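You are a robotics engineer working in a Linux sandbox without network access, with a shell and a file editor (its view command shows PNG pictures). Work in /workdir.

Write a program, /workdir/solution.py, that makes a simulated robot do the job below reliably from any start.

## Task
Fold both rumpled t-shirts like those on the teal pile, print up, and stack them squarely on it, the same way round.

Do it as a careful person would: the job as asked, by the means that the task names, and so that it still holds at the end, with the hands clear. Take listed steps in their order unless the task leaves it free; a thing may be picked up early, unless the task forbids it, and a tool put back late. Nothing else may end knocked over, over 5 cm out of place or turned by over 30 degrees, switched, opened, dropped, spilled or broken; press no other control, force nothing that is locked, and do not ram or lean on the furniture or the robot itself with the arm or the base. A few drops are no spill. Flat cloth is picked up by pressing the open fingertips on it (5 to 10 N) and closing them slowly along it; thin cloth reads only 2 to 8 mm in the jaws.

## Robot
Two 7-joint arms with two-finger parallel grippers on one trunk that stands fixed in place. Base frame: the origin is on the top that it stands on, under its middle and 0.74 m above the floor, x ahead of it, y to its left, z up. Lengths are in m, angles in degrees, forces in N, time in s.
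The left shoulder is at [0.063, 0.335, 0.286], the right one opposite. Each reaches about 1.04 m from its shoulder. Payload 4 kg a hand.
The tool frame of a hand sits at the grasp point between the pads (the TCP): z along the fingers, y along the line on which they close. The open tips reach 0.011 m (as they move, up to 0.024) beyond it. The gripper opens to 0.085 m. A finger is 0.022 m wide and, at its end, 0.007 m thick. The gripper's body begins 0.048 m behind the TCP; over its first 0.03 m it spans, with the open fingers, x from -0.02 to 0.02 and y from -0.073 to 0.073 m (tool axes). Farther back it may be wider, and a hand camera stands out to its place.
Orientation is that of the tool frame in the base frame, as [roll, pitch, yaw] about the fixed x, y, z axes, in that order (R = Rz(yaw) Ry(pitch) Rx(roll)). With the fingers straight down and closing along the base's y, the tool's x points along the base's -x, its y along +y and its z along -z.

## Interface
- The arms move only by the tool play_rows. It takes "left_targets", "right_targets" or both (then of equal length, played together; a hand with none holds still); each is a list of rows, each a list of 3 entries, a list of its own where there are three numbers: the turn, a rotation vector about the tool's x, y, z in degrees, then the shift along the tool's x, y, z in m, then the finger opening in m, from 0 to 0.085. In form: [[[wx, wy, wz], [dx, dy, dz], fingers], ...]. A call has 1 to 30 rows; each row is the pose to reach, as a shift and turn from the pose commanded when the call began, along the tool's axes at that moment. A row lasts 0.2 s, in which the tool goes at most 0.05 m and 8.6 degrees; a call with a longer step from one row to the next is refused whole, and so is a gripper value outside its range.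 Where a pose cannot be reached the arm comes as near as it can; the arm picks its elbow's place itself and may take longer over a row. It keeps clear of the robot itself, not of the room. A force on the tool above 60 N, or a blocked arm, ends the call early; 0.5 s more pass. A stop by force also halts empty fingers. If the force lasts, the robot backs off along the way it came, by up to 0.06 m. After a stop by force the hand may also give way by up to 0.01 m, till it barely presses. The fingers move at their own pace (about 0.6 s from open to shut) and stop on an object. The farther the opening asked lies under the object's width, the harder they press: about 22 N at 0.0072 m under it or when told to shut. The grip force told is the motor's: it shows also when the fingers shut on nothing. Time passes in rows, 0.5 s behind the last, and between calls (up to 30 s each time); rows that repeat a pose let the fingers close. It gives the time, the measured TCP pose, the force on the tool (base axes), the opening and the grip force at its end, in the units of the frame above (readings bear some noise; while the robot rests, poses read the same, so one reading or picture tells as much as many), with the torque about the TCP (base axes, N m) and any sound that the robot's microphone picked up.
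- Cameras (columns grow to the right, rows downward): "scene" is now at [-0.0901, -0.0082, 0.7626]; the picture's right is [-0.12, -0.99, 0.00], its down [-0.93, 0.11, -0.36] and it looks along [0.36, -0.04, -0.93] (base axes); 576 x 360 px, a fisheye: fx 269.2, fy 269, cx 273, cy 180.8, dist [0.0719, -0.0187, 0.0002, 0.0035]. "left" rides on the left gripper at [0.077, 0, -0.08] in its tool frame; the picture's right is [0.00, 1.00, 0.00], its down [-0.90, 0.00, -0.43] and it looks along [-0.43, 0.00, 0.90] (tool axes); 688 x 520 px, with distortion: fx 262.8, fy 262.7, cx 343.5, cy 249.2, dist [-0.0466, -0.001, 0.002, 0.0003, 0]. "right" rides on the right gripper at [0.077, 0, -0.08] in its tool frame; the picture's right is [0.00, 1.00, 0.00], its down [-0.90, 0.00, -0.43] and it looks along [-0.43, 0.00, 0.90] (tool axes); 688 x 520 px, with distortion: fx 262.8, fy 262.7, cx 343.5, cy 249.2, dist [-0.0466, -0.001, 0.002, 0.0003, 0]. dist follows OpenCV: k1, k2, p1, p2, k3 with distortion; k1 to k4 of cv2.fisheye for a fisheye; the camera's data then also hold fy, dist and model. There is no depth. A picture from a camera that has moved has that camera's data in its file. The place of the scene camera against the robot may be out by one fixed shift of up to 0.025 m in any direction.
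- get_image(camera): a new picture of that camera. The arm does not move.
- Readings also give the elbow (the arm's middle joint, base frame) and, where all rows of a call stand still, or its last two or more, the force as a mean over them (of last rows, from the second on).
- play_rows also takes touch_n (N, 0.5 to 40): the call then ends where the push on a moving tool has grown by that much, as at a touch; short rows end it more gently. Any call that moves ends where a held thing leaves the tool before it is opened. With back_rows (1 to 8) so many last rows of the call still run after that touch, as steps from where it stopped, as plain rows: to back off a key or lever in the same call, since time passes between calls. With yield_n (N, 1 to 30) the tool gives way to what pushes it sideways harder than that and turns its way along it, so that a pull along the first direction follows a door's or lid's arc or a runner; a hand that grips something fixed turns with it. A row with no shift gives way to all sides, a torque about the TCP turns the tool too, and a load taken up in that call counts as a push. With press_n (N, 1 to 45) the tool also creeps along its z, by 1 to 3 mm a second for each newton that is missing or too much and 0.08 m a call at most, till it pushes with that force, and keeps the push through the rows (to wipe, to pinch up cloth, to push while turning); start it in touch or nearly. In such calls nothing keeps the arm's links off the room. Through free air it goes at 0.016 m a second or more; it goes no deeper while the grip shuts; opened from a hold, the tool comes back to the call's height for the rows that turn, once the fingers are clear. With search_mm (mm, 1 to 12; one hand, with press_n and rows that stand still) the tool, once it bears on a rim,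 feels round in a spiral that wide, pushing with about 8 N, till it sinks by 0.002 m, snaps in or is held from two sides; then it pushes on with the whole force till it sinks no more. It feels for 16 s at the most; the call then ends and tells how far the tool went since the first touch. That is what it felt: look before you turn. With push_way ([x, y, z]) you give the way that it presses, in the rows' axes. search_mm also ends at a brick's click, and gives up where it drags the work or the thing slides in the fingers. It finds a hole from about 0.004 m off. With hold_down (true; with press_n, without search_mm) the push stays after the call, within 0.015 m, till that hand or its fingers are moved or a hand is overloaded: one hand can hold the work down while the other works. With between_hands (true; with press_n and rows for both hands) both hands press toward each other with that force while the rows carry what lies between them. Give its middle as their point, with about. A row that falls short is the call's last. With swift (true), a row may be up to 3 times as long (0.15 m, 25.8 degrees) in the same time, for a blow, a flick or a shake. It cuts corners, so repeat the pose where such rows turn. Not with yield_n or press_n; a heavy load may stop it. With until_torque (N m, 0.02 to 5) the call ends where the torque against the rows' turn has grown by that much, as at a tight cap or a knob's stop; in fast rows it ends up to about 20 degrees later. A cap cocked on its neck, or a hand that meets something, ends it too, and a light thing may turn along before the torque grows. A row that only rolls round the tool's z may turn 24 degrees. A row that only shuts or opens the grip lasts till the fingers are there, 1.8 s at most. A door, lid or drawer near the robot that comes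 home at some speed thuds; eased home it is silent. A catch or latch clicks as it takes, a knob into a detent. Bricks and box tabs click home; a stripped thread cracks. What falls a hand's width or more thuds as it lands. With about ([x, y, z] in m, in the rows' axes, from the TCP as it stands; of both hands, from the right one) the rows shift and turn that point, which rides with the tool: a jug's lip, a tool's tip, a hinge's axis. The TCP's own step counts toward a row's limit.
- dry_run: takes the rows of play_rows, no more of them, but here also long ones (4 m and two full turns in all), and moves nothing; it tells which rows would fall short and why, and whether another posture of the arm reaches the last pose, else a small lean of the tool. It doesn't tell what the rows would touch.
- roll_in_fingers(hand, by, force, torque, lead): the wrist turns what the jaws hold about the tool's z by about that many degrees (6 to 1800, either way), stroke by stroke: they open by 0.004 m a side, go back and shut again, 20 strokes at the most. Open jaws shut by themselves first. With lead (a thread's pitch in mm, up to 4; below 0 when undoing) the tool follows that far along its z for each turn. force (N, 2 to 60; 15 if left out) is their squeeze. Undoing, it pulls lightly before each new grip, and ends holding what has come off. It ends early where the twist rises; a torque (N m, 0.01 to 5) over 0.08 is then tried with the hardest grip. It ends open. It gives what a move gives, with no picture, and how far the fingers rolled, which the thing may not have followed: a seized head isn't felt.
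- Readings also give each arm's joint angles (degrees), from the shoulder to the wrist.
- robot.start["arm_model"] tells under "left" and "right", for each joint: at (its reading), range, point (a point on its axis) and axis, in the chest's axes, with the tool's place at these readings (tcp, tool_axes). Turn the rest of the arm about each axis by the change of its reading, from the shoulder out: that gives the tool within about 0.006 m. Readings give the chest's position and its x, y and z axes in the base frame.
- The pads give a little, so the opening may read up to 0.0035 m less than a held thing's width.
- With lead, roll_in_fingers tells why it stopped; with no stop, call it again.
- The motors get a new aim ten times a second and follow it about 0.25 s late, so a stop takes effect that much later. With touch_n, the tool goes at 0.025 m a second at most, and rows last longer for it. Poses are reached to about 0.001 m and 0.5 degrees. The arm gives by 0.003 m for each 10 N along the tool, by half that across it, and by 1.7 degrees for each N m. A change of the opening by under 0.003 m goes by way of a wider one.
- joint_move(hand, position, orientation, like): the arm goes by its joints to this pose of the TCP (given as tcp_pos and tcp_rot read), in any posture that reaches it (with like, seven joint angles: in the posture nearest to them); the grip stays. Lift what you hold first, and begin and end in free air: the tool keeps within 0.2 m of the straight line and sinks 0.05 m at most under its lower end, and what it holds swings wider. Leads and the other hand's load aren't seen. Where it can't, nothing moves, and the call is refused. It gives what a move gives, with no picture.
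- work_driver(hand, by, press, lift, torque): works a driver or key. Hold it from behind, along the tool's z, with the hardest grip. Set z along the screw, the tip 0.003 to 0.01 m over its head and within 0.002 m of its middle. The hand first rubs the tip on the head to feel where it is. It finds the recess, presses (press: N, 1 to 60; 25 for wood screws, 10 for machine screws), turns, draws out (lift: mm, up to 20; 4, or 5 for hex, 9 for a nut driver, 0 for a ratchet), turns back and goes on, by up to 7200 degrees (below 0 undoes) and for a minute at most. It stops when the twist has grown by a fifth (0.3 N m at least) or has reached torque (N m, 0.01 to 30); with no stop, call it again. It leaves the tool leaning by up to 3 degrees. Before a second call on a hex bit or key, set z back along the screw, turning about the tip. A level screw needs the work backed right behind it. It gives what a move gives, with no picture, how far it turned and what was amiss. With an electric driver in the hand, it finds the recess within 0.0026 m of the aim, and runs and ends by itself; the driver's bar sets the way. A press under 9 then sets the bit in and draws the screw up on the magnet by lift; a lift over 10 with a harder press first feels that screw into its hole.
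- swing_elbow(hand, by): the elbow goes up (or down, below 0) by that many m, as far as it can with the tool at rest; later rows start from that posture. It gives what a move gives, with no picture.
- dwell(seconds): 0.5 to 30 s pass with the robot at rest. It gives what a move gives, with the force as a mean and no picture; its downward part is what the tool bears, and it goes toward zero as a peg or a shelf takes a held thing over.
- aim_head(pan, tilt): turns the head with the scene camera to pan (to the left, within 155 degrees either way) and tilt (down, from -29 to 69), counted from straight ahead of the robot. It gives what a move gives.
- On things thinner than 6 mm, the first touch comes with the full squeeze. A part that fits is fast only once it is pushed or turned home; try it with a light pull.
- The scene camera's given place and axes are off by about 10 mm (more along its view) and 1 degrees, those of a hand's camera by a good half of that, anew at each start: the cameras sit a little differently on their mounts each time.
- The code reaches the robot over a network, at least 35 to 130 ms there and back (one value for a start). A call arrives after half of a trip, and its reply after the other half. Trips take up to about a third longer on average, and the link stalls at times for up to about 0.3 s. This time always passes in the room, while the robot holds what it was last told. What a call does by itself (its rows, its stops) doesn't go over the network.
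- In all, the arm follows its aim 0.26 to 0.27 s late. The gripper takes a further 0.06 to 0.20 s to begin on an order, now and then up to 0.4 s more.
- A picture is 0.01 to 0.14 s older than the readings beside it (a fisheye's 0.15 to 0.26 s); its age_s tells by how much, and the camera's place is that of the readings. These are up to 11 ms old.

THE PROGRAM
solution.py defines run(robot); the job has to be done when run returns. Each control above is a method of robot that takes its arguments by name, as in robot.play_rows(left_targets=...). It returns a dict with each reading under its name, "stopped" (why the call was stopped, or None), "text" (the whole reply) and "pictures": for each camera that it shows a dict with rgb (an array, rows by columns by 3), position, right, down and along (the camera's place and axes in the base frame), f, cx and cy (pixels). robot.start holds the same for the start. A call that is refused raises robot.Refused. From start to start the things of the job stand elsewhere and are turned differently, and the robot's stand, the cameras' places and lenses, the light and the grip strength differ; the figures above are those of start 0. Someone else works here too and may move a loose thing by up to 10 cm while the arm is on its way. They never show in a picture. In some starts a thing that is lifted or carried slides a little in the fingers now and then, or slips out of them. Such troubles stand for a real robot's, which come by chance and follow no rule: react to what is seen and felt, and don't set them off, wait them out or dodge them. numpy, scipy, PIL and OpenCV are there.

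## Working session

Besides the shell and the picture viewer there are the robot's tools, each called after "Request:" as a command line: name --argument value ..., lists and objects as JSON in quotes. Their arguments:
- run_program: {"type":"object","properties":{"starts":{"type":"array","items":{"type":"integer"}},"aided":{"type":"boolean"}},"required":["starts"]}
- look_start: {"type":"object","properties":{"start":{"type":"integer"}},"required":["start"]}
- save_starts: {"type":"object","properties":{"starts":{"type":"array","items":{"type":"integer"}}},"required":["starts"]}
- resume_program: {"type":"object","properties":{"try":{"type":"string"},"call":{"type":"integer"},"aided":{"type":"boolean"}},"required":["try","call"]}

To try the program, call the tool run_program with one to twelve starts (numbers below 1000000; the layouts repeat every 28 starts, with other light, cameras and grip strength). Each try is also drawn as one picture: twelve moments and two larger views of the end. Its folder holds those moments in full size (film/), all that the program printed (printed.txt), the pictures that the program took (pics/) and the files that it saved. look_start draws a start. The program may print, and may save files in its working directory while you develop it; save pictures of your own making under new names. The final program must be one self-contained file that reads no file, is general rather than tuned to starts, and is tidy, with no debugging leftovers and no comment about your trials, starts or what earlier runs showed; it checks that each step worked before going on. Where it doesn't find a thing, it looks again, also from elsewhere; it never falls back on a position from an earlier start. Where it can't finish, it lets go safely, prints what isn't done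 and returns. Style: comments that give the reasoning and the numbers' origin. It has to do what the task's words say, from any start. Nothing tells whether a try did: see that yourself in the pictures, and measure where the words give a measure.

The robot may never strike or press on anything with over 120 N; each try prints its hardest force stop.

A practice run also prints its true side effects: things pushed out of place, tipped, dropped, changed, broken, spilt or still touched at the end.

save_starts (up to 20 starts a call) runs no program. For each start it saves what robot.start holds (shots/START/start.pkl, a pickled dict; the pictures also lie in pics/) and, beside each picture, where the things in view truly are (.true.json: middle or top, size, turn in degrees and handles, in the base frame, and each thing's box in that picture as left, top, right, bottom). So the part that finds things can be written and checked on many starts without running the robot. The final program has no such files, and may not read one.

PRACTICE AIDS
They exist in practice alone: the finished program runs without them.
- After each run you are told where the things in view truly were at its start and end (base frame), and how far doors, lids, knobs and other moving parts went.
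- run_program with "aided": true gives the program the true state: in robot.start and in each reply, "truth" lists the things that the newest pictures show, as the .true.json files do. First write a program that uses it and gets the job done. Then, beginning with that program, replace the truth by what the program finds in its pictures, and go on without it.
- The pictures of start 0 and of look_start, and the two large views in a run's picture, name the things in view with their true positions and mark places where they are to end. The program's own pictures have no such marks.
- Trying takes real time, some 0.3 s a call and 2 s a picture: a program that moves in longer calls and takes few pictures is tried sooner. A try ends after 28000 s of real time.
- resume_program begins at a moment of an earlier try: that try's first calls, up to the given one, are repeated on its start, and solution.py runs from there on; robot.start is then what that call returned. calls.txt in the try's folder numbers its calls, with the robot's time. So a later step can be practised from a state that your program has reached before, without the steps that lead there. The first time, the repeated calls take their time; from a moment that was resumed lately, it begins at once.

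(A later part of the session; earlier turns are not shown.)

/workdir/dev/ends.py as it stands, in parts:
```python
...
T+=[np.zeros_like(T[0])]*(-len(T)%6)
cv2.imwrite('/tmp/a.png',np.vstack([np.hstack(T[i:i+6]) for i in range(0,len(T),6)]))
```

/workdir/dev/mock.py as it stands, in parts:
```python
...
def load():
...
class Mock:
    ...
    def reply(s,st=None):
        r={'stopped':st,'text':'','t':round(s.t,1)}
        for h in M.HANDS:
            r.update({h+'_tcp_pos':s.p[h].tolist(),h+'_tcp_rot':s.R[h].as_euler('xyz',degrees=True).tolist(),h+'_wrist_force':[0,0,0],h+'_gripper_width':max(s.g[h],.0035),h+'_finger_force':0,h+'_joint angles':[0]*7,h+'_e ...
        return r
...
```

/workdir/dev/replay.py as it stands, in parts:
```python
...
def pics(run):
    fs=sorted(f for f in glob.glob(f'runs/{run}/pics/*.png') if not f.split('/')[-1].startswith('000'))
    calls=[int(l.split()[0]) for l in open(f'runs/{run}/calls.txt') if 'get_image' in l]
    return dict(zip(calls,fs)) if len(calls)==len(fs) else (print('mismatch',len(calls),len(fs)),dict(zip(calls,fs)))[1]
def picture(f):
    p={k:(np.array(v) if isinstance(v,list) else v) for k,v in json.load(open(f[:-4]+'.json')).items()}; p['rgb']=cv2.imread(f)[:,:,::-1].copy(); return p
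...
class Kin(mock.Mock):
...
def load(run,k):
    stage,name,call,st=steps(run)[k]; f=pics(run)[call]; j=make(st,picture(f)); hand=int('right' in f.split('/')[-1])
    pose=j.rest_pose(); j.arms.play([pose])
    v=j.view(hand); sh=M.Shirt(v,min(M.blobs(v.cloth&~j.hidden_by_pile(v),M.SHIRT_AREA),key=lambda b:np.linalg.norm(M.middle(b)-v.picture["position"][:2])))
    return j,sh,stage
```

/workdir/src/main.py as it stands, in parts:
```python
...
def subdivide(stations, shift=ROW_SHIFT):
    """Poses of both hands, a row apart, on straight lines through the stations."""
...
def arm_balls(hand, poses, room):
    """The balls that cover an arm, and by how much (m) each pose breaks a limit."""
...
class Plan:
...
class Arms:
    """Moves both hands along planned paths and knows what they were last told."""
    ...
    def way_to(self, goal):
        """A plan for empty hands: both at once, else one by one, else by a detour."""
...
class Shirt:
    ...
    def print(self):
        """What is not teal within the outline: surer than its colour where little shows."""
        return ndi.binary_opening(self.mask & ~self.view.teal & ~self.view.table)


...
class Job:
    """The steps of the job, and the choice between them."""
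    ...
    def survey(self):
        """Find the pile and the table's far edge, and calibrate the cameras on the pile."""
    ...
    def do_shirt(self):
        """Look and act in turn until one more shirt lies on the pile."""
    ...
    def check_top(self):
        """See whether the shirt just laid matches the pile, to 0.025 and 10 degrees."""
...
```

Request:
run_program --starts '[140,141,142,150,151,153,154,156,161,166,173,177]'

```text
start 140: the program ran to its end; ended at 416 s after 216 calls; force stops 0; side effects: none; picture: runs/038_start140/film.png
truly, at the start (base frame, m): teal t-shirt middle [0.218, 0.154, 0.009]; teal t-shirt middle [0.155, -0.59, 0.009]; folded teal t-shirt middle [0.443, -0.196, 0.03], turned -89.0 degrees; folded teal t-shirt middle [0.45, -0.202, 0.01], turned -91.0 degrees
truly, at the end (base frame, m): teal t-shirt middle [0.435, -0.197, 0.051]; teal t-shirt middle [0.443, -0.201, 0.075]; folded teal t-shirt middle [0.443, -0.196, 0.03], turned -89.0 degrees; folded teal t-shirt middle [0.45, -0.202, 0.01], turned -91.0 degrees

start 141: the program ran to its end; ended at 412 s after 217 calls; force stops 0; side effects: none; picture: runs/038_start141/film.png
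truly, at the start (base frame, m): teal t-shirt middle [0.234, 0.151, 0.009]; teal t-shirt middle [0.213, -0.562, 0.009]; folded teal t-shirt middle [0.443, -0.196, 0.03], turned -89.0 degrees; folded teal t-shirt middle [0.45, -0.202, 0.01], turned -91.0 degrees
truly, at the end (base frame, m): teal t-shirt middle [0.438, -0.196, 0.053]; teal t-shirt middle [0.439, -0.195, 0.076]; folded teal t-shirt middle [0.443, -0.196, 0.03], turned -89.0 degrees; folded teal t-shirt middle [0.45, -0.202, 0.01], turned -91.0 degrees
Setback: stopped in row 29 (right hand): the arm was blocked (hand on the other arm); the commanded pose is now the measured one.

start 142: the program ran to its end; ended at 506 s after 262 calls; force stops 0; side effects: none; picture: runs/038_start142/film.png
truly, at the start (base frame, m): teal t-shirt middle [0.246, 0.122, 0.009]; teal t-shirt middle [0.145, -0.534, 0.009]; folded teal t-shirt middle [0.443, -0.196, 0.03], turned -89.0 degrees; folded teal t-shirt middle [0.45, -0.202, 0.01], turned -91.0 degrees
truly, at the end (base frame, m): teal t-shirt middle [0.44, -0.197, 0.052]; teal t-shirt middle [0.437, -0.195, 0.075]; folded teal t-shirt middle [0.443, -0.196, 0.03], turned -89.0 degrees; folded teal t-shirt middle [0.45, -0.202, 0.01], turned -91.0 degrees

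start 150: the program ran to its end; ended at 435 s after 233 calls; force stops 0; side effects: none; picture: runs/038_start150/film.png
truly, at the start (base frame, m): teal t-shirt middle [0.181, 0.19, 0.009]; teal t-shirt middle [0.216, -0.547, 0.009]; folded teal t-shirt middle [0.443, -0.196, 0.03], turned -89.0 degrees; folded teal t-shirt middle [0.45, -0.202, 0.01], turned -91.0 degrees
truly, at the end (base frame, m): teal t-shirt middle [0.439, -0.198, 0.053]; teal t-shirt middle [0.44, -0.201, 0.076]; folded teal t-shirt middle [0.443, -0.196, 0.03], turned -89.0 degrees; folded teal t-shirt middle [0.45, -0.202, 0.01], turned -91.0 degrees

start 151: the program ran to its end; ended at 458 s after 240 calls; force stops 0; side effects: none; picture: runs/038_start151/film.png
truly, at the start (base frame, m): teal t-shirt middle [0.244, 0.131, 0.009]; teal t-shirt middle [0.188, -0.581, 0.009]; folded teal t-shirt middle [0.443, -0.196, 0.03], turned -89.0 degrees; folded teal t-shirt middle [0.45, -0.202, 0.01], turned -91.0 degrees
truly, at the end (base frame, m): teal t-shirt middle [0.436, -0.194, 0.051]; teal t-shirt middle [0.441, -0.197, 0.075]; folded teal t-shirt middle [0.443, -0.196, 0.03], turned -89.0 degrees; folded teal t-shirt middle [0.45, -0.202, 0.01], turned -91.0 degrees

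start 153: the program ran to its end; ended at 456 s after 242 calls; force stops 0; side effects: none; picture: runs/038_start153/film.png
truly, at the start (base frame, m): teal t-shirt middle [0.227, 0.201, 0.009]; teal t-shirt middle [0.201, -0.51, 0.009]; folded teal t-shirt middle [0.443, -0.196, 0.03], turned -89.0 degrees; folded teal t-shirt middle [0.45, -0.202, 0.01], turned -91.0 degrees
truly, at the end (base frame, m): teal t-shirt middle [0.438, -0.199, 0.053]; teal t-shirt middle [0.444, -0.193, 0.077]; folded teal t-shirt middle [0.443, -0.196, 0.03], turned -89.0 degrees; folded teal t-shirt middle [0.45, -0.202, 0.01], turned -91.0 degrees

start 154: the program ran to its end; ended at 467 s after 252 calls; force stops 0; side effects: none; picture: runs/038_start154/film.png
truly, at the start (base frame, m): teal t-shirt middle [0.229, 0.203, 0.009]; teal t-shirt middle [0.158, -0.559, 0.009]; folded teal t-shirt middle [0.443, -0.196, 0.03], turned -89.0 degrees; folded teal t-shirt middle [0.45, -0.202, 0.01], turned -91.0 degrees
truly, at the end (base frame, m): teal t-shirt middle [0.445, -0.195, 0.052]; teal t-shirt middle [0.445, -0.193, 0.076]; folded teal t-shirt middle [0.443, -0.196, 0.03], turned -89.0 degrees; folded teal t-shirt middle [0.45, -0.202, 0.01], turned -91.0 degrees

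start 156: the program ran to its end; ended at 433 s after 239 calls; force stops 0; side effects: none; picture: runs/038_start156/film.png
truly, at the start (base frame, m): teal t-shirt middle [0.202, 0.123, 0.009]; teal t-shirt middle [0.148, -0.538, 0.009]; folded teal t-shirt middle [0.443, -0.196, 0.03], turned -89.0 degrees; folded teal t-shirt middle [0.45, -0.202, 0.01], turned -91.0 degrees
truly, at the end (base frame, m): teal t-shirt middle [0.435, -0.194, 0.053]; teal t-shirt middle [0.437, -0.196, 0.078]; folded teal t-shirt middle [0.443, -0.196, 0.03], turned -89.0 degrees; folded teal t-shirt middle [0.45, -0.202, 0.01], turned -91.0 degrees

start 161: the program ran to its end; ended at 395 s after 216 calls; force stops 0; side effects: none; picture: runs/038_start161/film.png
truly, at the start (base frame, m): teal t-shirt middle [0.243, 0.21, 0.009]; teal t-shirt middle [0.161, -0.544, 0.009]; folded teal t-shirt middle [0.443, -0.196, 0.03], turned -89.0 degrees; folded teal t-shirt middle [0.45, -0.202, 0.01], turned -91.0 degrees
truly, at the end (base frame, m): teal t-shirt middle [0.439, -0.196, 0.054]; teal t-shirt middle [0.452, -0.198, 0.079]; folded teal t-shirt middle [0.443, -0.196, 0.03], turned -89.0 degrees; folded teal t-shirt middle [0.45, -0.202, 0.01], turned -91.0 degrees

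start 166: the program ran to its end; ended at 492 s after 262 calls; force stops 0; side effects: none; picture: runs/038_start166/film.png
truly, at the start (base frame, m): teal t-shirt middle [0.228, 0.173, 0.009]; teal t-shirt middle [0.146, -0.528, 0.009]; folded teal t-shirt middle [0.443, -0.146, 0.03], turned -89.0 degrees; folded teal t-shirt middle [0.45, -0.152, 0.01], turned -91.0 degrees
truly, at the end (base frame, m): teal t-shirt middle [0.438, -0.143, 0.053]; teal t-shirt middle [0.444, -0.146, 0.078]; folded teal t-shirt middle [0.443, -0.146, 0.03], turned -89.0 degrees; folded teal t-shirt middle [0.45, -0.152, 0.01], turned -91.0 degrees

start 173: the program ran to its end; ended at 550 s after 274 calls; force stops 0; side effects: none; picture: runs/038_start173/film.png
truly, at the start (base frame, m): teal t-shirt middle [0.172, 0.197, 0.009]; teal t-shirt middle [0.147, -0.52, 0.009]; folded teal t-shirt middle [0.443, -0.146, 0.03], turned -89.0 degrees; folded teal t-shirt middle [0.45, -0.152, 0.01], turned -91.0 degrees
truly, at the end (base frame, m): teal t-shirt middle [0.447, -0.147, 0.052]; teal t-shirt middle [0.437, -0.147, 0.075]; folded teal t-shirt middle [0.443, -0.146, 0.03], turned -89.0 degrees; folded teal t-shirt middle [0.45, -0.152, 0.01], turned -91.0 degrees
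Setback: the shirt has moved.

start 177: the program ran to its end; ended at 451 s after 246 calls; force stops 0; side effects: none; picture: runs/038_start177/film.png
truly, at the start (base frame, m): teal t-shirt middle [0.143, 0.201, 0.009]; teal t-shirt middle [0.124, -0.584, 0.009]; folded teal t-shirt middle [0.393, -0.196, 0.03], turned -89.0 degrees; folded teal t-shirt middle [0.4, -0.202, 0.01], turned -91.0 degrees
truly, at the end (base frame, m): teal t-shirt middle [0.391, -0.196, 0.052]; teal t-shirt middle [0.394, -0.194, 0.075]; folded teal t-shirt middle [0.392, -0.196, 0.03], turned -89.0 degrees; folded teal t-shirt middle [0.399, -0.202, 0.01], turned -91.0 degrees
```

```bash
cd /workdir; for r in 141 140; do awk '{printf "%s:%s:%s  ", $1,$2,substr($4,1,5)} END {print ""}' runs/038_start$r/calls.txt | fold -w 220; echo; done | head -20; ls runs/038_start141/pics | grep png | tr '\n' ' '; ls runs/038_start141/film
```

```text
1:1.6:play_  2:3.9:joint  3:9.1:play_  4:9.1:get_i  5:9.3:get_i  6:13.1:play_  7:13.1:get_i  8:16.4:play_  9:16.5:get_i  10:19.9:play_  11:20.0:get_i  12:23.9:play_  13:23.9:get_i  14:25.6:play_  15:25.7:get_i  16:26.6:p
lay_  17:26.7:get_i  18:29.7:play_  19:29.8:get_i  20:31.1:play_  21:33.5:play_  22:36.8:play_  23:38.6:play_  24:42.7:play_  25:44.5:play_  26:47.1:play_  27:47.1:get_i  28:47.3:get_i  29:50.1:play_  30:52.6:joint  31:5
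2.7:get_i  32:56.2:play_  33:56.3:get_i  34:57.6:play_  35:60.0:play_  36:63.9:play_  37:65.4:play_  38:70.6:play_  39:73.2:play_  40:76.3:play_  41:76.4:get_i  42:76.6:get_i  43:78.6:play_  44:78.7:get_i  45:83.2:play_ 
 46:83.3:get_i  47:84.6:play_  48:87.5:play_  49:89.3:play_  50:91.1:play_  51:97.6:play_  52:101.4:play_  53:103.7:joint  54:106.2:joint  55:106.3:get_i  56:109.7:play_  57:110.8:play_  58:113.2:play_  59:114.8:play_  6
0:116.6:play_  61:120.6:play_  62:120.7:get_i  63:120.8:get_i  64:123.8:play_  65:123.8:get_i  66:127.3:play_  67:127.4:get_i  68:128.7:play_  69:131.1:play_  70:133.8:play_  71:136.2:play_  72:140.2:play_  73:140.3:get_
i  74:140.4:get_i  75:143.4:play_  76:144.8:joint  77:144.9:get_i  78:149.1:play_  79:149.1:get_i  80:150.4:play_  81:152.8:play_  82:155.4:play_  83:157.4:play_  84:160.7:play_  85:160.8:get_i  86:160.9:get_i  87:163.8:
play_  88:163.8:get_i  89:167.7:play_  90:167.8:get_i  91:169.7:play_  92:172.6:play_  93:175.8:play_  94:177.4:play_  95:181.6:play_  96:181.7:get_i  97:181.8:get_i  98:184.7:play_  99:186.3:joint  100:186.4:get_i  101:
186.6:get_i  102:190.8:play_  103:190.9:get_i  104:192.2:play_  105:195.1:play_  106:200.6:play_  107:202.7:play_  108:207.5:play_  109:207.6:get_i  110:207.7:get_i  111:210.6:play_  112:210.6:get_i  113:210.8:get_i  114
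:214.6:play_  115:217.4:joint  116:217.5:get_i  117:222.3:play_  118:222.4:get_i  119:224.4:play_  120:227.4:play_  121:234.8:play_  122:237.0:play_  123:239.7:swing  124:241.6:play_  125:245.7:play_  126:248.3:play_  12
7:250.7:play_  128:250.8:get_i  129:250.9:get_i  130:253.7:play_  131:261.4:joint  132:261.5:get_i  133:265.2:play_  134:265.3:get_i  135:266.7:play_  136:269.1:play_  137:272.3:play_  138:273.6:play_  139:277.9:play_  1
40:279.6:play_  141:282.8:play_  142:282.9:get_i  143:283.0:get_i  144:285.8:play_  145:285.9:get_i  146:290.4:play_  147:290.5:get_i  148:291.8:play_  149:294.2:play_  150:295.6:play_  151:297.4:play_  152:301.2:play_  
153:301.3:get_i  154:301.4:get_i  155:303.6:play_  156:303.7:get_i  157:307.0:play_  158:307.1:get_i  159:308.4:play_  160:310.8:play_  161:312.2:play_  162:314.0:play_  163:317.3:play_  164:317.4:get_i  165:317.6:get_i 
 166:319.7:play_  167:319.8:get_i  168:323.3:play_  169:323.4:get_i  170:324.7:play_  171:327.1:play_  172:329.9:play_  173:331.8:play_  174:335.2:play_  175:335.3:get_i  176:335.4:get_i  177:338.3:play_  178:341.1:joint
  179:342.7:joint  180:342.8:get_i  181:346.4:play_  182:346.5:get_i  183:347.8:play_  184:350.5:play_  185:353.1:play_  186:354.9:play_  187:358.1:play_  188:358.2:get_i  189:358.4:get_i  190:361.2:play_  191:363.9:join
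t  192:364.0:get_i  193:367.7:play_  194:367.8:get_i  195:369.0:play_  196:371.9:play_  197:375.2:play_  198:377.0:play_  199:381.2:play_  200:381.3:get_i  201:381.4:get_i  202:384.2:play_  203:387.2:joint  204:388.9:joi
nt  205:388.9:get_i  206:389.2:get_i  207:393.3:play_  208:393.4:get_i  209:394.7:play_  210:397.6:play_  211:403.4:play_  212:405.2:play_  213:409.1:play_  214:409.1:get_i  215:409.3:get_i  216:412.2:play_  217:412.3:ge
t_i  

1:1.8:play_  2:10.8:joint  3:15.9:play_  4:16.0:get_i  5:16.2:get_i  6:20.0:play_  7:20.0:get_i  8:23.3:play_  9:23.3:get_i  10:26.8:play_  11:26.9:get_i  12:30.7:play_  13:30.7:get_i  14:32.4:play_  15:32.5:get_i  16:33
.3:play_  17:39.1:joint  18:39.2:get_i  19:42.1:play_  20:42.2:get_i  21:43.5:play_  22:45.9:play_  23:49.3:play_  24:51.0:play_  25:55.3:play_  26:57.1:play_  27:59.6:play_  28:59.7:get_i  29:59.8:get_i  30:62.6:play_  
000_left.png 000_right.png 000_scene.png 005_left.png 006_right.png 008_left.png 011_left.png 013_left.png 016_right.png 018_right.png 020_left.png 023_left.png 033_left.png 034_right.png 038_left.png 041_left.png 052_left.png 053_right.png 055_left.png 058_right.png 070_left.png 079_left.png 080_right.png 083_left.png 085_right.png 093_left.png 094_right.png 097_left.png 100_left.png 107_left.png 108_right.png 110_left.png 113_left.png 120_left.png 121_right.png 124_left.png 125_right.png 128_left.png 135_left.png 136_right.png 138_right.png 139_left.png 143_right.png 145_left.png 157_left.png 158_right.png 162_left.png 164_left.png 173_left.png 174_right.png 177_left.png 179_right.png 186_left.png 187_right.png 189_left.png 191_right.png 198_left.png 199_right.png 201_left.png 203_right.png 210_left.png 211_right.png 215_left.png 217_left.png 224_left.png 225_right.png 228_left.png 230_left.png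 237_left.png 238_right.png 242_left.png 243_right.png 246_left.png 252_left.png 253_right.png 255_right.png 00_0s.png
01_30s.png
02_50s.png
03_76s.png
04_98s.png
05_124s.png
06_149s.png
07_191s.png
08_227s.png
09_286s.png
10_335s.png
11_412s.png
```

View /workdir/runs/038_start141/film.png

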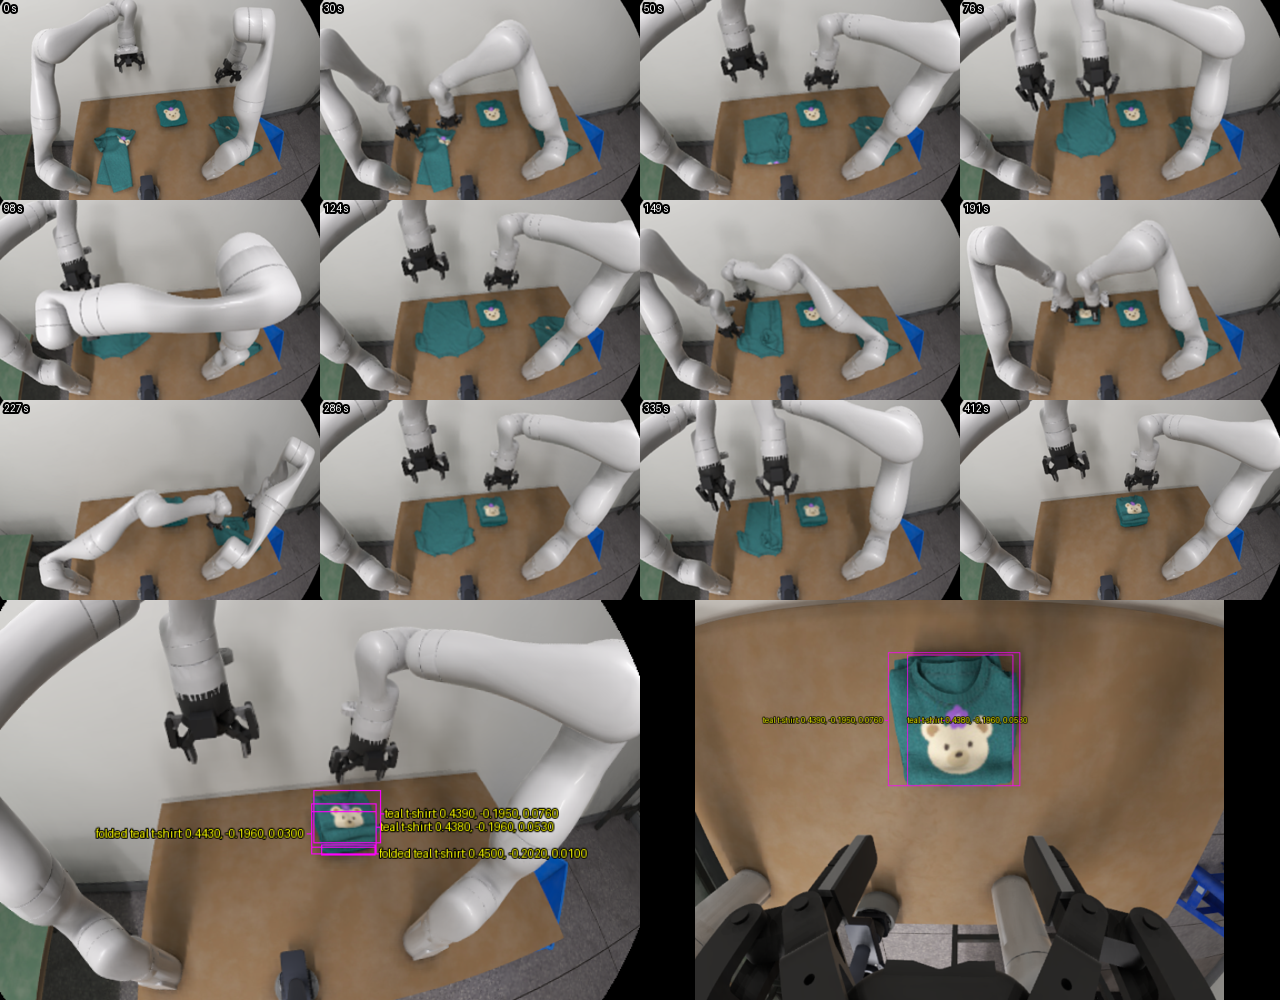

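View /workdir/runs/038_start141/film/04_98s.png

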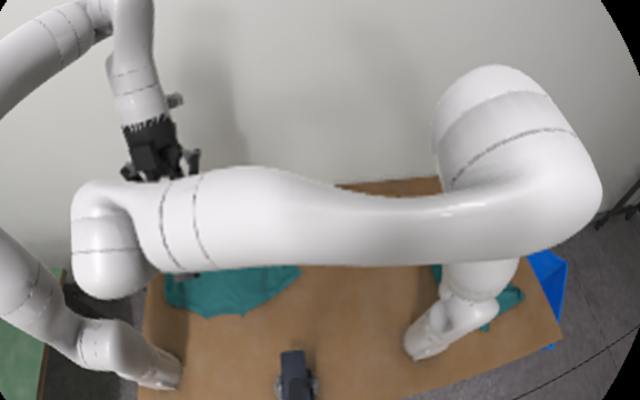

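```bash
cd /workdir; cat > dev/full.py <<'E'
"""Replay a pure run offline: the recorded pictures in order, kinematic robot. Yields the travels."""
import sys,glob,re,numpy as np,pickle,copy
sys.path[:0]=['dev','src']
import replay, main as M
np.set_printoptions(precision=3,suppress=True,linewidth=200)
class End(Exception): pass
class Seq(replay.Kin):
    def __init__(s,P,last): replay.Kin.__init__(s); s.P=[(k,P[k]) for k in sorted(P) if k<=last]; s.call=0
    def swing_elbow(s,**k): return s.reply()
    def get_image(s,camera):
        if not s.P or camera not in s.P[0][1].split('/')[-1]: raise End()
        s.call,f=s.P.pop(0); pic=replay.picture(f)
        if np.linalg.norm(pic['position']-s.p[camera]-s.R[camera].apply([.077,0,-.08]))>0.04: raise End()
        return dict(s.reply(),pictures={camera:pic})
def travels(run,last=9999):
    r=Seq(replay.pics(run),last); j=M.Job(r); out=[]; tr=j.arms.travel
    def travel(goal,*a): out.append((run,r.call,j.arms.pose.copy(),goal.copy(),copy.deepcopy(j.room))); return tr(goal,*a)
    j.arms.travel=travel
    try:
        j.survey()
        for _ in range(2): j.do_shirt(); j.check_top()
    except End: pass
    return out,len(r.P)
def show(path,room):
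    for i,p in enumerate(path):
        l,el=M.arm_balls(0,p[0],room); rr,er=M.arm_balls(1,p[1],room)
        d=M.cdist(l,rr); g=d-M.BERTHS; ij=np.unravel_index(g.argmin(),g.shape)
        print(i,p[0,:5],p[1,:5],'gap %.3f'%g.min(),tuple(map(int,ij)),'ex %.3f %.3f'%(el,er))
def way(t):
    a=M.Arms.__new__(M.Arms); a.pose,a.room=t[2].copy(),t[4]; return a.way_to(t[3])
E
cat > /tmp/r141.py <<'E'
import sys; sys.path[:0]=['dev','src']
from full import *
T,_=travels('038_start141',50); t=T[-1]; print(t[1],t[2],t[3]); pickle.dump(t,open('/tmp/t141.pkl','wb'))
pl=M.plan_leans
def spy(st,*a,**k):
    p=pl(st,*a,**k); print('plan',len(p.path),round(p.excess,4),[np.round(s[:,:3].ravel(),2).tolist() for s in st[1:-1]]); P.append(p); return p
P=[]; M.plan_leans=spy
p=way(t); show(P[0].path,t[4]); print(); show(p.path,t[4])
E
python3 /tmp/r141.py
```

```text
46 [[  0.561   0.281   0.061 180.     10.      0.      0.035]
 [  0.3     0.34    0.061 180.      0.      0.      0.035]] [[  0.25    0.188   0.38  180.    -20.      0.      0.035]
 [  0.25   -0.012   0.38  180.    -20.      0.      0.035]]
plan 14 0.0032 [[0.56, 0.28, 0.12, 0.3, 0.34, 0.12]]
0 [  0.561   0.281   0.061 180.     10.   ] [  0.3     0.34    0.061 180.      0.   ] gap 0.027 (15, 11) ex 0.000 0.008
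1 [  0.561   0.281   0.09  180.     15.   ] [  0.3    0.34   0.09 180.     5.  ] gap 0.010 (15, 11) ex 0.000 0.004
2 [  0.561   0.281   0.12  180.     20.   ] [  0.3    0.34   0.12 180.     5.  ] gap 0.009 (15, 11) ex 0.000 0.010
3 [  0.533   0.272   0.144 180.     15.   ] [  0.295   0.308   0.144 180.      5.   ] gap 0.004 (12, 11) ex 0.000 0.000
4 [  0.505   0.264   0.167 180.     10.   ] [  0.291   0.276   0.167 180.      5.   ] gap -0.000 (12, 11) ex 0.000 0.000
5 [  0.477   0.255   0.191 180.     10.   ] [  0.286   0.244   0.191 180.     10.   ] gap 0.006 (12, 11) ex 0.000 0.000
6 [  0.448   0.247   0.215 180.      5.   ] [  0.282   0.212   0.215 180.     10.   ] gap 0.013 (13, 11) ex 0.000 0.000
7 [  0.42    0.239   0.238 180.      0.   ] [  0.277   0.18    0.238 180.     10.   ] gap 0.023 (13, 11) ex 0.000 0.000
8 [  0.392   0.23    0.262 180.     -5.   ] [  0.273   0.148   0.262 180.      5.   ] gap 0.023 (12, 11) ex 0.000 0.000
9 [  0.363   0.222   0.285 180.    -10.   ] [  0.268   0.116   0.285 180.      0.   ] gap 0.024 (2, 4) ex 0.000 0.000
10 [  0.335   0.213   0.309 180.    -10.   ] [  0.264   0.084   0.309 180.     -5.   ] gap 0.032 (2, 4) ex 0.000 0.000
11 [  0.307   0.205   0.333 180.    -10.   ] [  0.259   0.052   0.333 180.    -10.   ] gap 0.030 (2, 3) ex 0.000 0.000
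12 [  0.278   0.196   0.356 180.    -15.   ] [  0.255   0.02    0.356 180.    -15.   ] gap 0.040 (2, 3) ex 0.000 0.000
13 [  0.25    0.188   0.38  180.    -20.   ] [  0.25   -0.012   0.38  180.    -20.   ] gap 0.060 (2, 3) ex 0.000 0.000

0 [  0.561   0.281   0.061 180.     10.   ] [  0.3     0.34    0.061 180.      0.   ] gap 0.027 (15, 11) ex 0.000 0.008
1 [  0.561   0.281   0.09  180.     15.   ] [  0.3    0.34   0.09 180.     5.  ] gap 0.010 (15, 11) ex 0.000 0.004
2 [  0.561   0.281   0.12  180.     20.   ] [  0.3    0.34   0.12 180.     5.  ] gap 0.009 (15, 11) ex 0.000 0.010
3 [  0.533   0.272   0.144 180.     15.   ] [  0.295   0.308   0.144 180.      5.   ] gap 0.004 (12, 11) ex 0.000 0.000
4 [  0.505   0.264   0.167 180.     10.   ] [  0.291   0.276   0.167 180.      5.   ] gap -0.000 (12, 11) ex 0.000 0.000
5 [  0.477   0.255   0.191 180.     10.   ] [  0.286   0.244   0.191 180.     10.   ] gap 0.006 (12, 11) ex 0.000 0.000
6 [  0.448   0.247   0.215 180.      5.   ] [  0.282   0.212   0.215 180.     10.   ] gap 0.013 (13, 11) ex 0.000 0.000
7 [  0.42    0.239   0.238 180.      0.   ] [  0.277   0.18    0.238 180.     10.   ] gap 0.023 (13, 11) ex 0.000 0.000
8 [  0.392   0.23    0.262 180.     -5.   ] [  0.273   0.148   0.262 180.      5.   ] gap 0.023 (12, 11) ex 0.000 0.000
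9 [  0.363   0.222   0.285 180.    -10.   ] [  0.268   0.116   0.285 180.      0.   ] gap 0.024 (2, 4) ex 0.000 0.000
10 [  0.335   0.213   0.309 180.    -10.   ] [  0.264   0.084   0.309 180.     -5.   ] gap 0.032 (2, 4) ex 0.000 0.000
11 [  0.307   0.205   0.333 180.    -10.   ] [  0.259   0.052   0.333 180.    -10.   ] gap 0.030 (2, 3) ex 0.000 0.000
12 [  0.278   0.196   0.356 180.    -15.   ] [  0.255   0.02    0.356 180.    -15.   ] gap 0.040 (2, 3) ex 0.000 0.000
13 [  0.25    0.188   0.38  180.    -20.   ] [  0.25   -0.012   0.38  180.    -20.   ] gap 0.060 (2, 3) ex 0.000 0.000
```

```bash
cd /workdir; cat runs/038_start141/pics/000_scene.json; echo; cat > /tmp/r141b.py <<'E'
import sys; sys.path[:0]=['dev','src']
from full import *
import cv2,json
t=pickle.load(open('/tmp/t141.pkl','rb'))
pl=M.plan_leans; P=[]
def spy(st,*a,**k):
    p=pl(st,*a,**k); P.append(p); print('plan',len(p.path),'rows',len(M.subdivide(list(p.path)))-1,round(p.excess,4),[np.round(s[:,:3].ravel(),2).tolist() for s in st[1:-1]]); return M.Plan(p.path,p.cost,p.excess+1)
M.plan_leans=spy
way(t)
c=json.load(open('runs/038_start141/pics/000_scene.json')); A=np.array([c['right'],c['down'],c['along']])
def proj(p):
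    q=((np.asarray(p)-c['position'])@A.T).reshape(-1,1,3)
    return cv2.fisheye.projectPoints(q,np.zeros(3),np.zeros(3),np.array([[c['f'],0,c['cx']],[0,c['fy'],c['cy']],[0,0,1.]]),np.array(c['dist'],float))[0][:,0]*640/576
ims=[]
for row in (1,2,3,4,5,6):
    im=cv2.imread('runs/038_start141/film/04_98s.png'); p=P[0].path[row]
    for h,col in ((0,(0,0,255)),(1,(255,0,0))):
        b,_=M.arm_balls(h,p[h],t[4])
        for u in proj(np.r_[b,[p[h,:3]]]): cv2.circle(im,tuple(int(x) for x in u),3,col,-1)
    cv2.putText(im,str(row),(300,30),0,1,(0,0,0),2); ims.append(im)
cv2.imwrite('/tmp/a.png',np.vstack([np.hstack(ims[i:i+2]) for i in (0,2,4)]))
E
python3 /tmp/r141b.py; grep -h -A1 -E '!! .*(short|blocked|other arm|clear)' runs/03[3467]*/log.txt | cut -c1-220 | grep '!!' | sort | uniq -c | sort -rn | head
```

```text
{"position": [-0.0599, -0.0141, 0.7892], "right": [-0.1388, -0.9903, 0.0], "down": [-0.7714, 0.1081, -0.6271], "along": [0.621, -0.087, -0.779], "f": 269.2, "cx": 273.0, "cy": 180.8, "fy": 269.0, "dist": [0.0719, -0.0187, 0.0002, 0.0035], "model": "fisheye", "age_s": 0.184}
plan 14 rows 13 0.0032 [[0.56, 0.28, 0.12, 0.3, 0.34, 0.12]]
plan 24 rows 34 0.0032 [[0.56, 0.28, 0.12, 0.3, 0.34, 0.12], [0.25, 0.19, 0.38, 0.3, 0.34, 0.12]]
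plan 26 rows 26 0.0032 [[0.56, 0.28, 0.12, 0.3, 0.34, 0.12], [0.25, 0.19, 0.38, 0.38, -0.25, 0.2]]
plan 24 rows 23 0.0188 [[0.56, 0.28, 0.12, 0.3, 0.34, 0.12], [0.56, 0.28, 0.12, 0.25, -0.01, 0.38]]
plan 20 rows 20 0.0116 [[0.56, 0.28, 0.12, 0.3, 0.34, 0.12], [0.38, 0.25, 0.2, 0.25, -0.01, 0.38]]
plan 26 rows 25 0.0032 [[0.56, 0.28, 0.12, 0.3, 0.34, 0.12], [0.38, 0.25, 0.2, 0.38, -0.25, 0.2]]
      1      !! right hand out of reach, approached as far as the arm can: row 1 (row 1: the arm can't take that pose from this posture; short by 0.0 m and 3.0 degrees)
      1      !! left hand out of reach, approached as far as the arm can: row 8 (row 8: the arm would meet the other arm; short by 0.032 m and 0.0 degrees)
      1      !! left hand out of reach, approached as far as the arm can: row 8 (row 8: the arm would meet the other arm; short by 0.024 m and 0.0 degrees)
      1      !! left hand out of reach, approached as far as the arm can: row 14 (row 14: the arm would meet the other arm; short by 0.009 m and 3.0 degrees)
      1      !! left hand out of reach, approached as far as the arm can: row 10 (row 10: the arm would meet the other arm; short by 0.005 m and 0.0 degrees)
      1      !! left hand out of reach, approached as far as the arm can: row 1 (row 1: the arm would meet the other arm; short by 0.002 m and 4.0 degrees)
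      1      !! left hand out of reach, approached as far as the arm can: row 1 (row 1: the arm can't take that pose from this posture; short by 0.0 m and 3.0 degrees)
```

View /tmp/a.png

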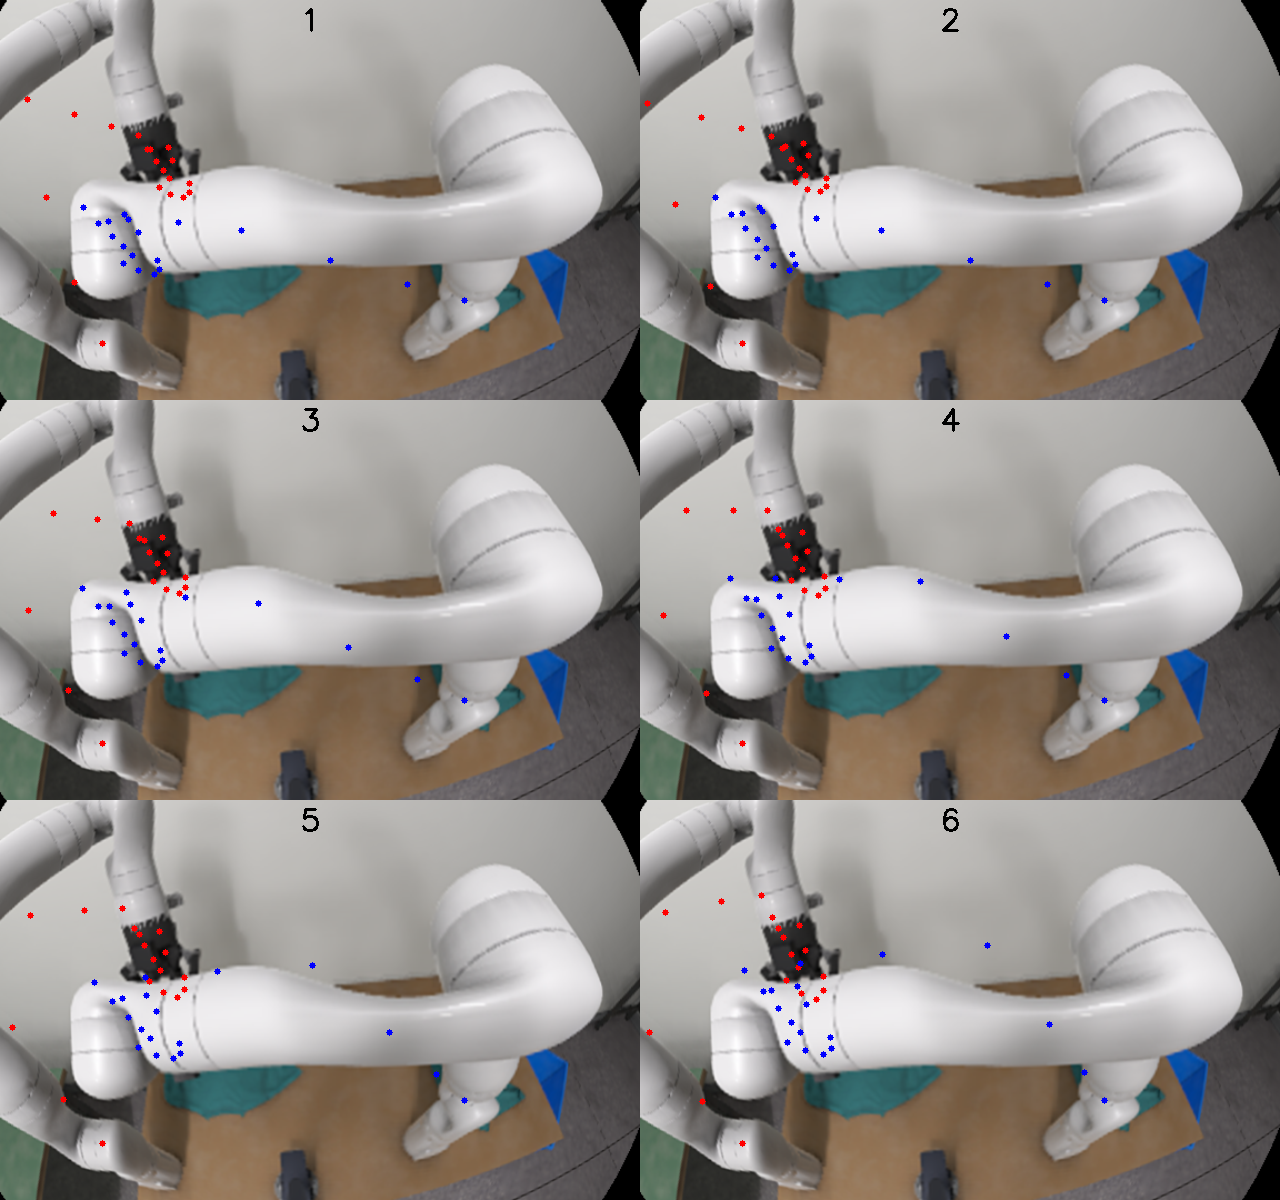

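```bash
cd /workdir; python3 - <<'E'
s=open('/tmp/r141b.py').read()
s=s.replace("for row in (1,2,3,4,5,6):","Q=M.subdivide(list(P[1].path)); show(Q,t[4]); print([round(p.cost,1) for p in P])\nfor row in (8,26,28,29):").replace("P[0].path[row]","Q[row]").replace("(0,2,4)","(0,2)")
exec(s)
E
python3 -c "
import json
for n in ('055_left','058_right','070_left'): print(json.load(open('runs/038_start141/pics/%s.json'%n)))"
```

```text
plan 14 rows 13 0.0032 [[0.56, 0.28, 0.12, 0.3, 0.34, 0.12]]
plan 24 rows 34 0.0032 [[0.56, 0.28, 0.12, 0.3, 0.34, 0.12], [0.25, 0.19, 0.38, 0.3, 0.34, 0.12]]
plan 26 rows 26 0.0032 [[0.56, 0.28, 0.12, 0.3, 0.34, 0.12], [0.25, 0.19, 0.38, 0.38, -0.25, 0.2]]
plan 24 rows 23 0.0188 [[0.56, 0.28, 0.12, 0.3, 0.34, 0.12], [0.56, 0.28, 0.12, 0.25, -0.01, 0.38]]
plan 20 rows 20 0.0116 [[0.56, 0.28, 0.12, 0.3, 0.34, 0.12], [0.38, 0.25, 0.2, 0.25, -0.01, 0.38]]
plan 26 rows 25 0.0032 [[0.56, 0.28, 0.12, 0.3, 0.34, 0.12], [0.38, 0.25, 0.2, 0.38, -0.25, 0.2]]
0 [  0.561   0.281   0.061 180.     10.   ] [  0.3     0.34    0.061 180.      0.   ] gap 0.027 (15, 11) ex 0.000 0.008
1 [  0.561   0.281   0.09  180.     15.   ] [  0.3    0.34   0.09 180.     5.  ] gap 0.010 (15, 11) ex 0.000 0.004
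2 [  0.561   0.281   0.12  180.     20.   ] [  0.3    0.34   0.12 180.     5.  ] gap 0.009 (15, 11) ex 0.000 0.010
3 [  0.53    0.271   0.146 180.     20.   ] [  0.3    0.34   0.12 180.    10.  ] gap 0.016 (16, 10) ex 0.000 0.002
4 [  0.499   0.262   0.172 180.     15.   ] [  0.3    0.34   0.12 180.    10.  ] gap 0.024 (16, 10) ex 0.000 0.002
5 [  0.468   0.253   0.198 180.     15.   ] [  0.3    0.34   0.12 180.    15.  ] gap 0.010 (16, 11) ex 0.000 0.000
6 [  0.437   0.244   0.224 180.     15.   ] [  0.3    0.34   0.12 180.    15.  ] gap 0.023 (16, 11) ex 0.000 0.000
7 [  0.406   0.234   0.25  180.     10.   ] [  0.3    0.34   0.12 180.    15.  ] gap 0.028 (16, 11) ex 0.000 0.000
8 [  0.375   0.225   0.276 180.      5.   ] [  0.3    0.34   0.12 180.    15.  ] gap 0.031 (16, 11) ex 0.000 0.000
9 [  0.343   0.216   0.302 180.      0.   ] [  0.3    0.34   0.12 180.    15.  ] gap 0.028 (8, 12) ex 0.000 0.000
10 [  0.312   0.207   0.328 180.     -5.   ] [  0.3    0.34   0.12 180.    15.  ] gap 0.015 (7, 12) ex 0.000 0.000
11 [  0.281   0.197   0.354 180.     -5.   ] [  0.3    0.34   0.12 180.    20.  ] gap 0.013 (16, 11) ex 0.000 0.000
12 [  0.266   0.193   0.367 180.    -10.   ] [  0.3    0.34   0.12 180.    20.  ] gap 0.009 (16, 11) ex 0.000 0.000
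13 [  0.25    0.188   0.38  180.    -15.   ] [  0.3    0.34   0.12 180.    20.  ] gap 0.002 (3, 12) ex 0.000 0.000
14 [  0.25    0.188   0.38  180.    -15.   ] [  0.295   0.308   0.144 180.     20.   ] gap 0.003 (7, 12) ex 0.000 0.000
15 [  0.25    0.188   0.38  180.    -10.   ] [  0.293   0.292   0.155 180.     22.5  ] gap 0.003 (7, 12) ex 0.000 0.000
16 [  0.25    0.188   0.38  180.     -5.   ] [  0.291   0.276   0.167 180.     25.   ] gap 0.002 (1, 5) ex 0.000 0.000
17 [  0.25    0.188   0.38  180.      2.5  ] [  0.288   0.26    0.179 180.     32.5  ] gap 0.003 (16, 11) ex 0.000 0.000
18 [  0.25    0.188   0.38  180.     10.   ] [  0.286   0.244   0.191 180.     40.   ] gap 0.009 (16, 11) ex 0.000 0.000
19 [  0.25    0.188   0.38  180.      5.   ] [  0.284   0.228   0.203 180.     40.   ] gap 0.015 (16, 10) ex 0.000 0.000
20 [  0.25    0.188   0.38  180.      0.   ] [  0.282   0.212   0.215 180.     40.   ] gap 0.021 (16, 10) ex 0.000 0.000
21 [  0.25    0.188   0.38  180.     -5.   ] [  0.279   0.196   0.226 180.     45.   ] gap 0.017 (1, 4) ex 0.000 0.000
22 [  0.25    0.188   0.38  180.    -10.   ] [  0.277   0.18    0.238 180.     50.   ] gap 0.013 (0, 4) ex 0.000 0.000
23 [  0.25    0.188   0.38  180.    -17.5  ] [  0.275   0.164   0.25  180.     52.5  ] gap 0.006 (0, 4) ex 0.000 0.000
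24 [  0.25    0.188   0.38  180.    -25.   ] [  0.273   0.148   0.262 180.     55.   ] gap 0.009 (0, 4) ex 0.000 0.000
25 [  0.25    0.188   0.38  180.    -25.   ] [  0.27    0.132   0.274 180.     47.5  ] gap -0.003 (0, 4) ex 0.000 0.000
26 [  0.25    0.188   0.38  180.    -25.   ] [  0.268   0.116   0.285 180.     40.   ] gap -0.000 (0, 4) ex 0.000 0.000
27 [  0.25    0.188   0.38  180.    -20.   ] [  0.266   0.1     0.297 180.     32.5  ] gap 0.003 (2, 4) ex 0.000 0.000
28 [  0.25    0.188   0.38  180.    -15.   ] [  0.264   0.084   0.309 180.     25.   ] gap 0.009 (2, 4) ex 0.000 0.000
29 [  0.25    0.188   0.38  180.    -15.   ] [  0.261   0.068   0.321 180.     17.5  ] gap 0.011 (0, 3) ex 0.000 0.000
30 [  0.25    0.188   0.38  180.    -15.   ] [  0.259   0.052   0.333 180.     10.   ] gap 0.022 (0, 3) ex 0.000 0.000
31 [  0.25    0.188   0.38  180.    -15.   ] [  0.257   0.036   0.345 180.      2.5  ] gap 0.024 (2, 3) ex 0.000 0.000
32 [  0.25    0.188   0.38  180.    -15.   ] [  0.255   0.02    0.356 180.     -5.   ] gap 0.032 (2, 3) ex 0.000 0.000
33 [  0.25    0.188   0.38  180.    -17.5  ] [  0.252   0.004   0.368 180.    -12.5  ] gap 0.045 (2, 3) ex 0.000 0.000
34 [  0.25    0.188   0.38  180.    -20.   ] [  0.25   -0.012   0.38  180.    -20.   ] gap 0.060 (2, 3) ex 0.000 0.000
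[np.float64(79.5), np.float64(139.0), np.float64(36.3), np.float64(188.2), np.float64(138.8), np.float64(39.9)]
{'position': [0.405, 0.085, 0.5283], 'right': [-0.0004, -1.0, -0.0066], 'down': [-0.9331, -0.002, 0.3596], 'along': [-0.3596, 0.0064, -0.9331], 'f': 262.8, 'cx': 343.5, 'cy': 249.2, 'fy': 262.7, 'dist': [-0.0466, -0.001, 0.002, 0.0003, 0], 'model': 'radial', 'age_s': 0.11}
{'position': [0.3748, 0.253, 0.1584], 'right': [0.0429, -0.9991, 0.0012], 'down': [-0.9048, -0.0383, 0.424], 'along': [-0.4235, -0.0192, -0.9056], 'f': 262.8, 'cx': 343.5, 'cy': 249.2, 'fy': 262.7, 'dist': [-0.0466, -0.001, 0.002, 0.0003, 0], 'model': 'radial', 'age_s': 0.129}
{'position': [0.4026, 0.0909, 0.5313], 'right': [-0.0054, -1.0, 0.0056], 'down': [-0.9393, 0.0071, 0.3432], 'along': [-0.3432, -0.0035, -0.9393], 'f': 262.8, 'cx': 343.5, 'cy': 249.2, 'fy': 262.7, 'dist': [-0.0466, -0.001, 0.002, 0.0003, 0], 'model': 'radial', 'age_s': 0.117}
```

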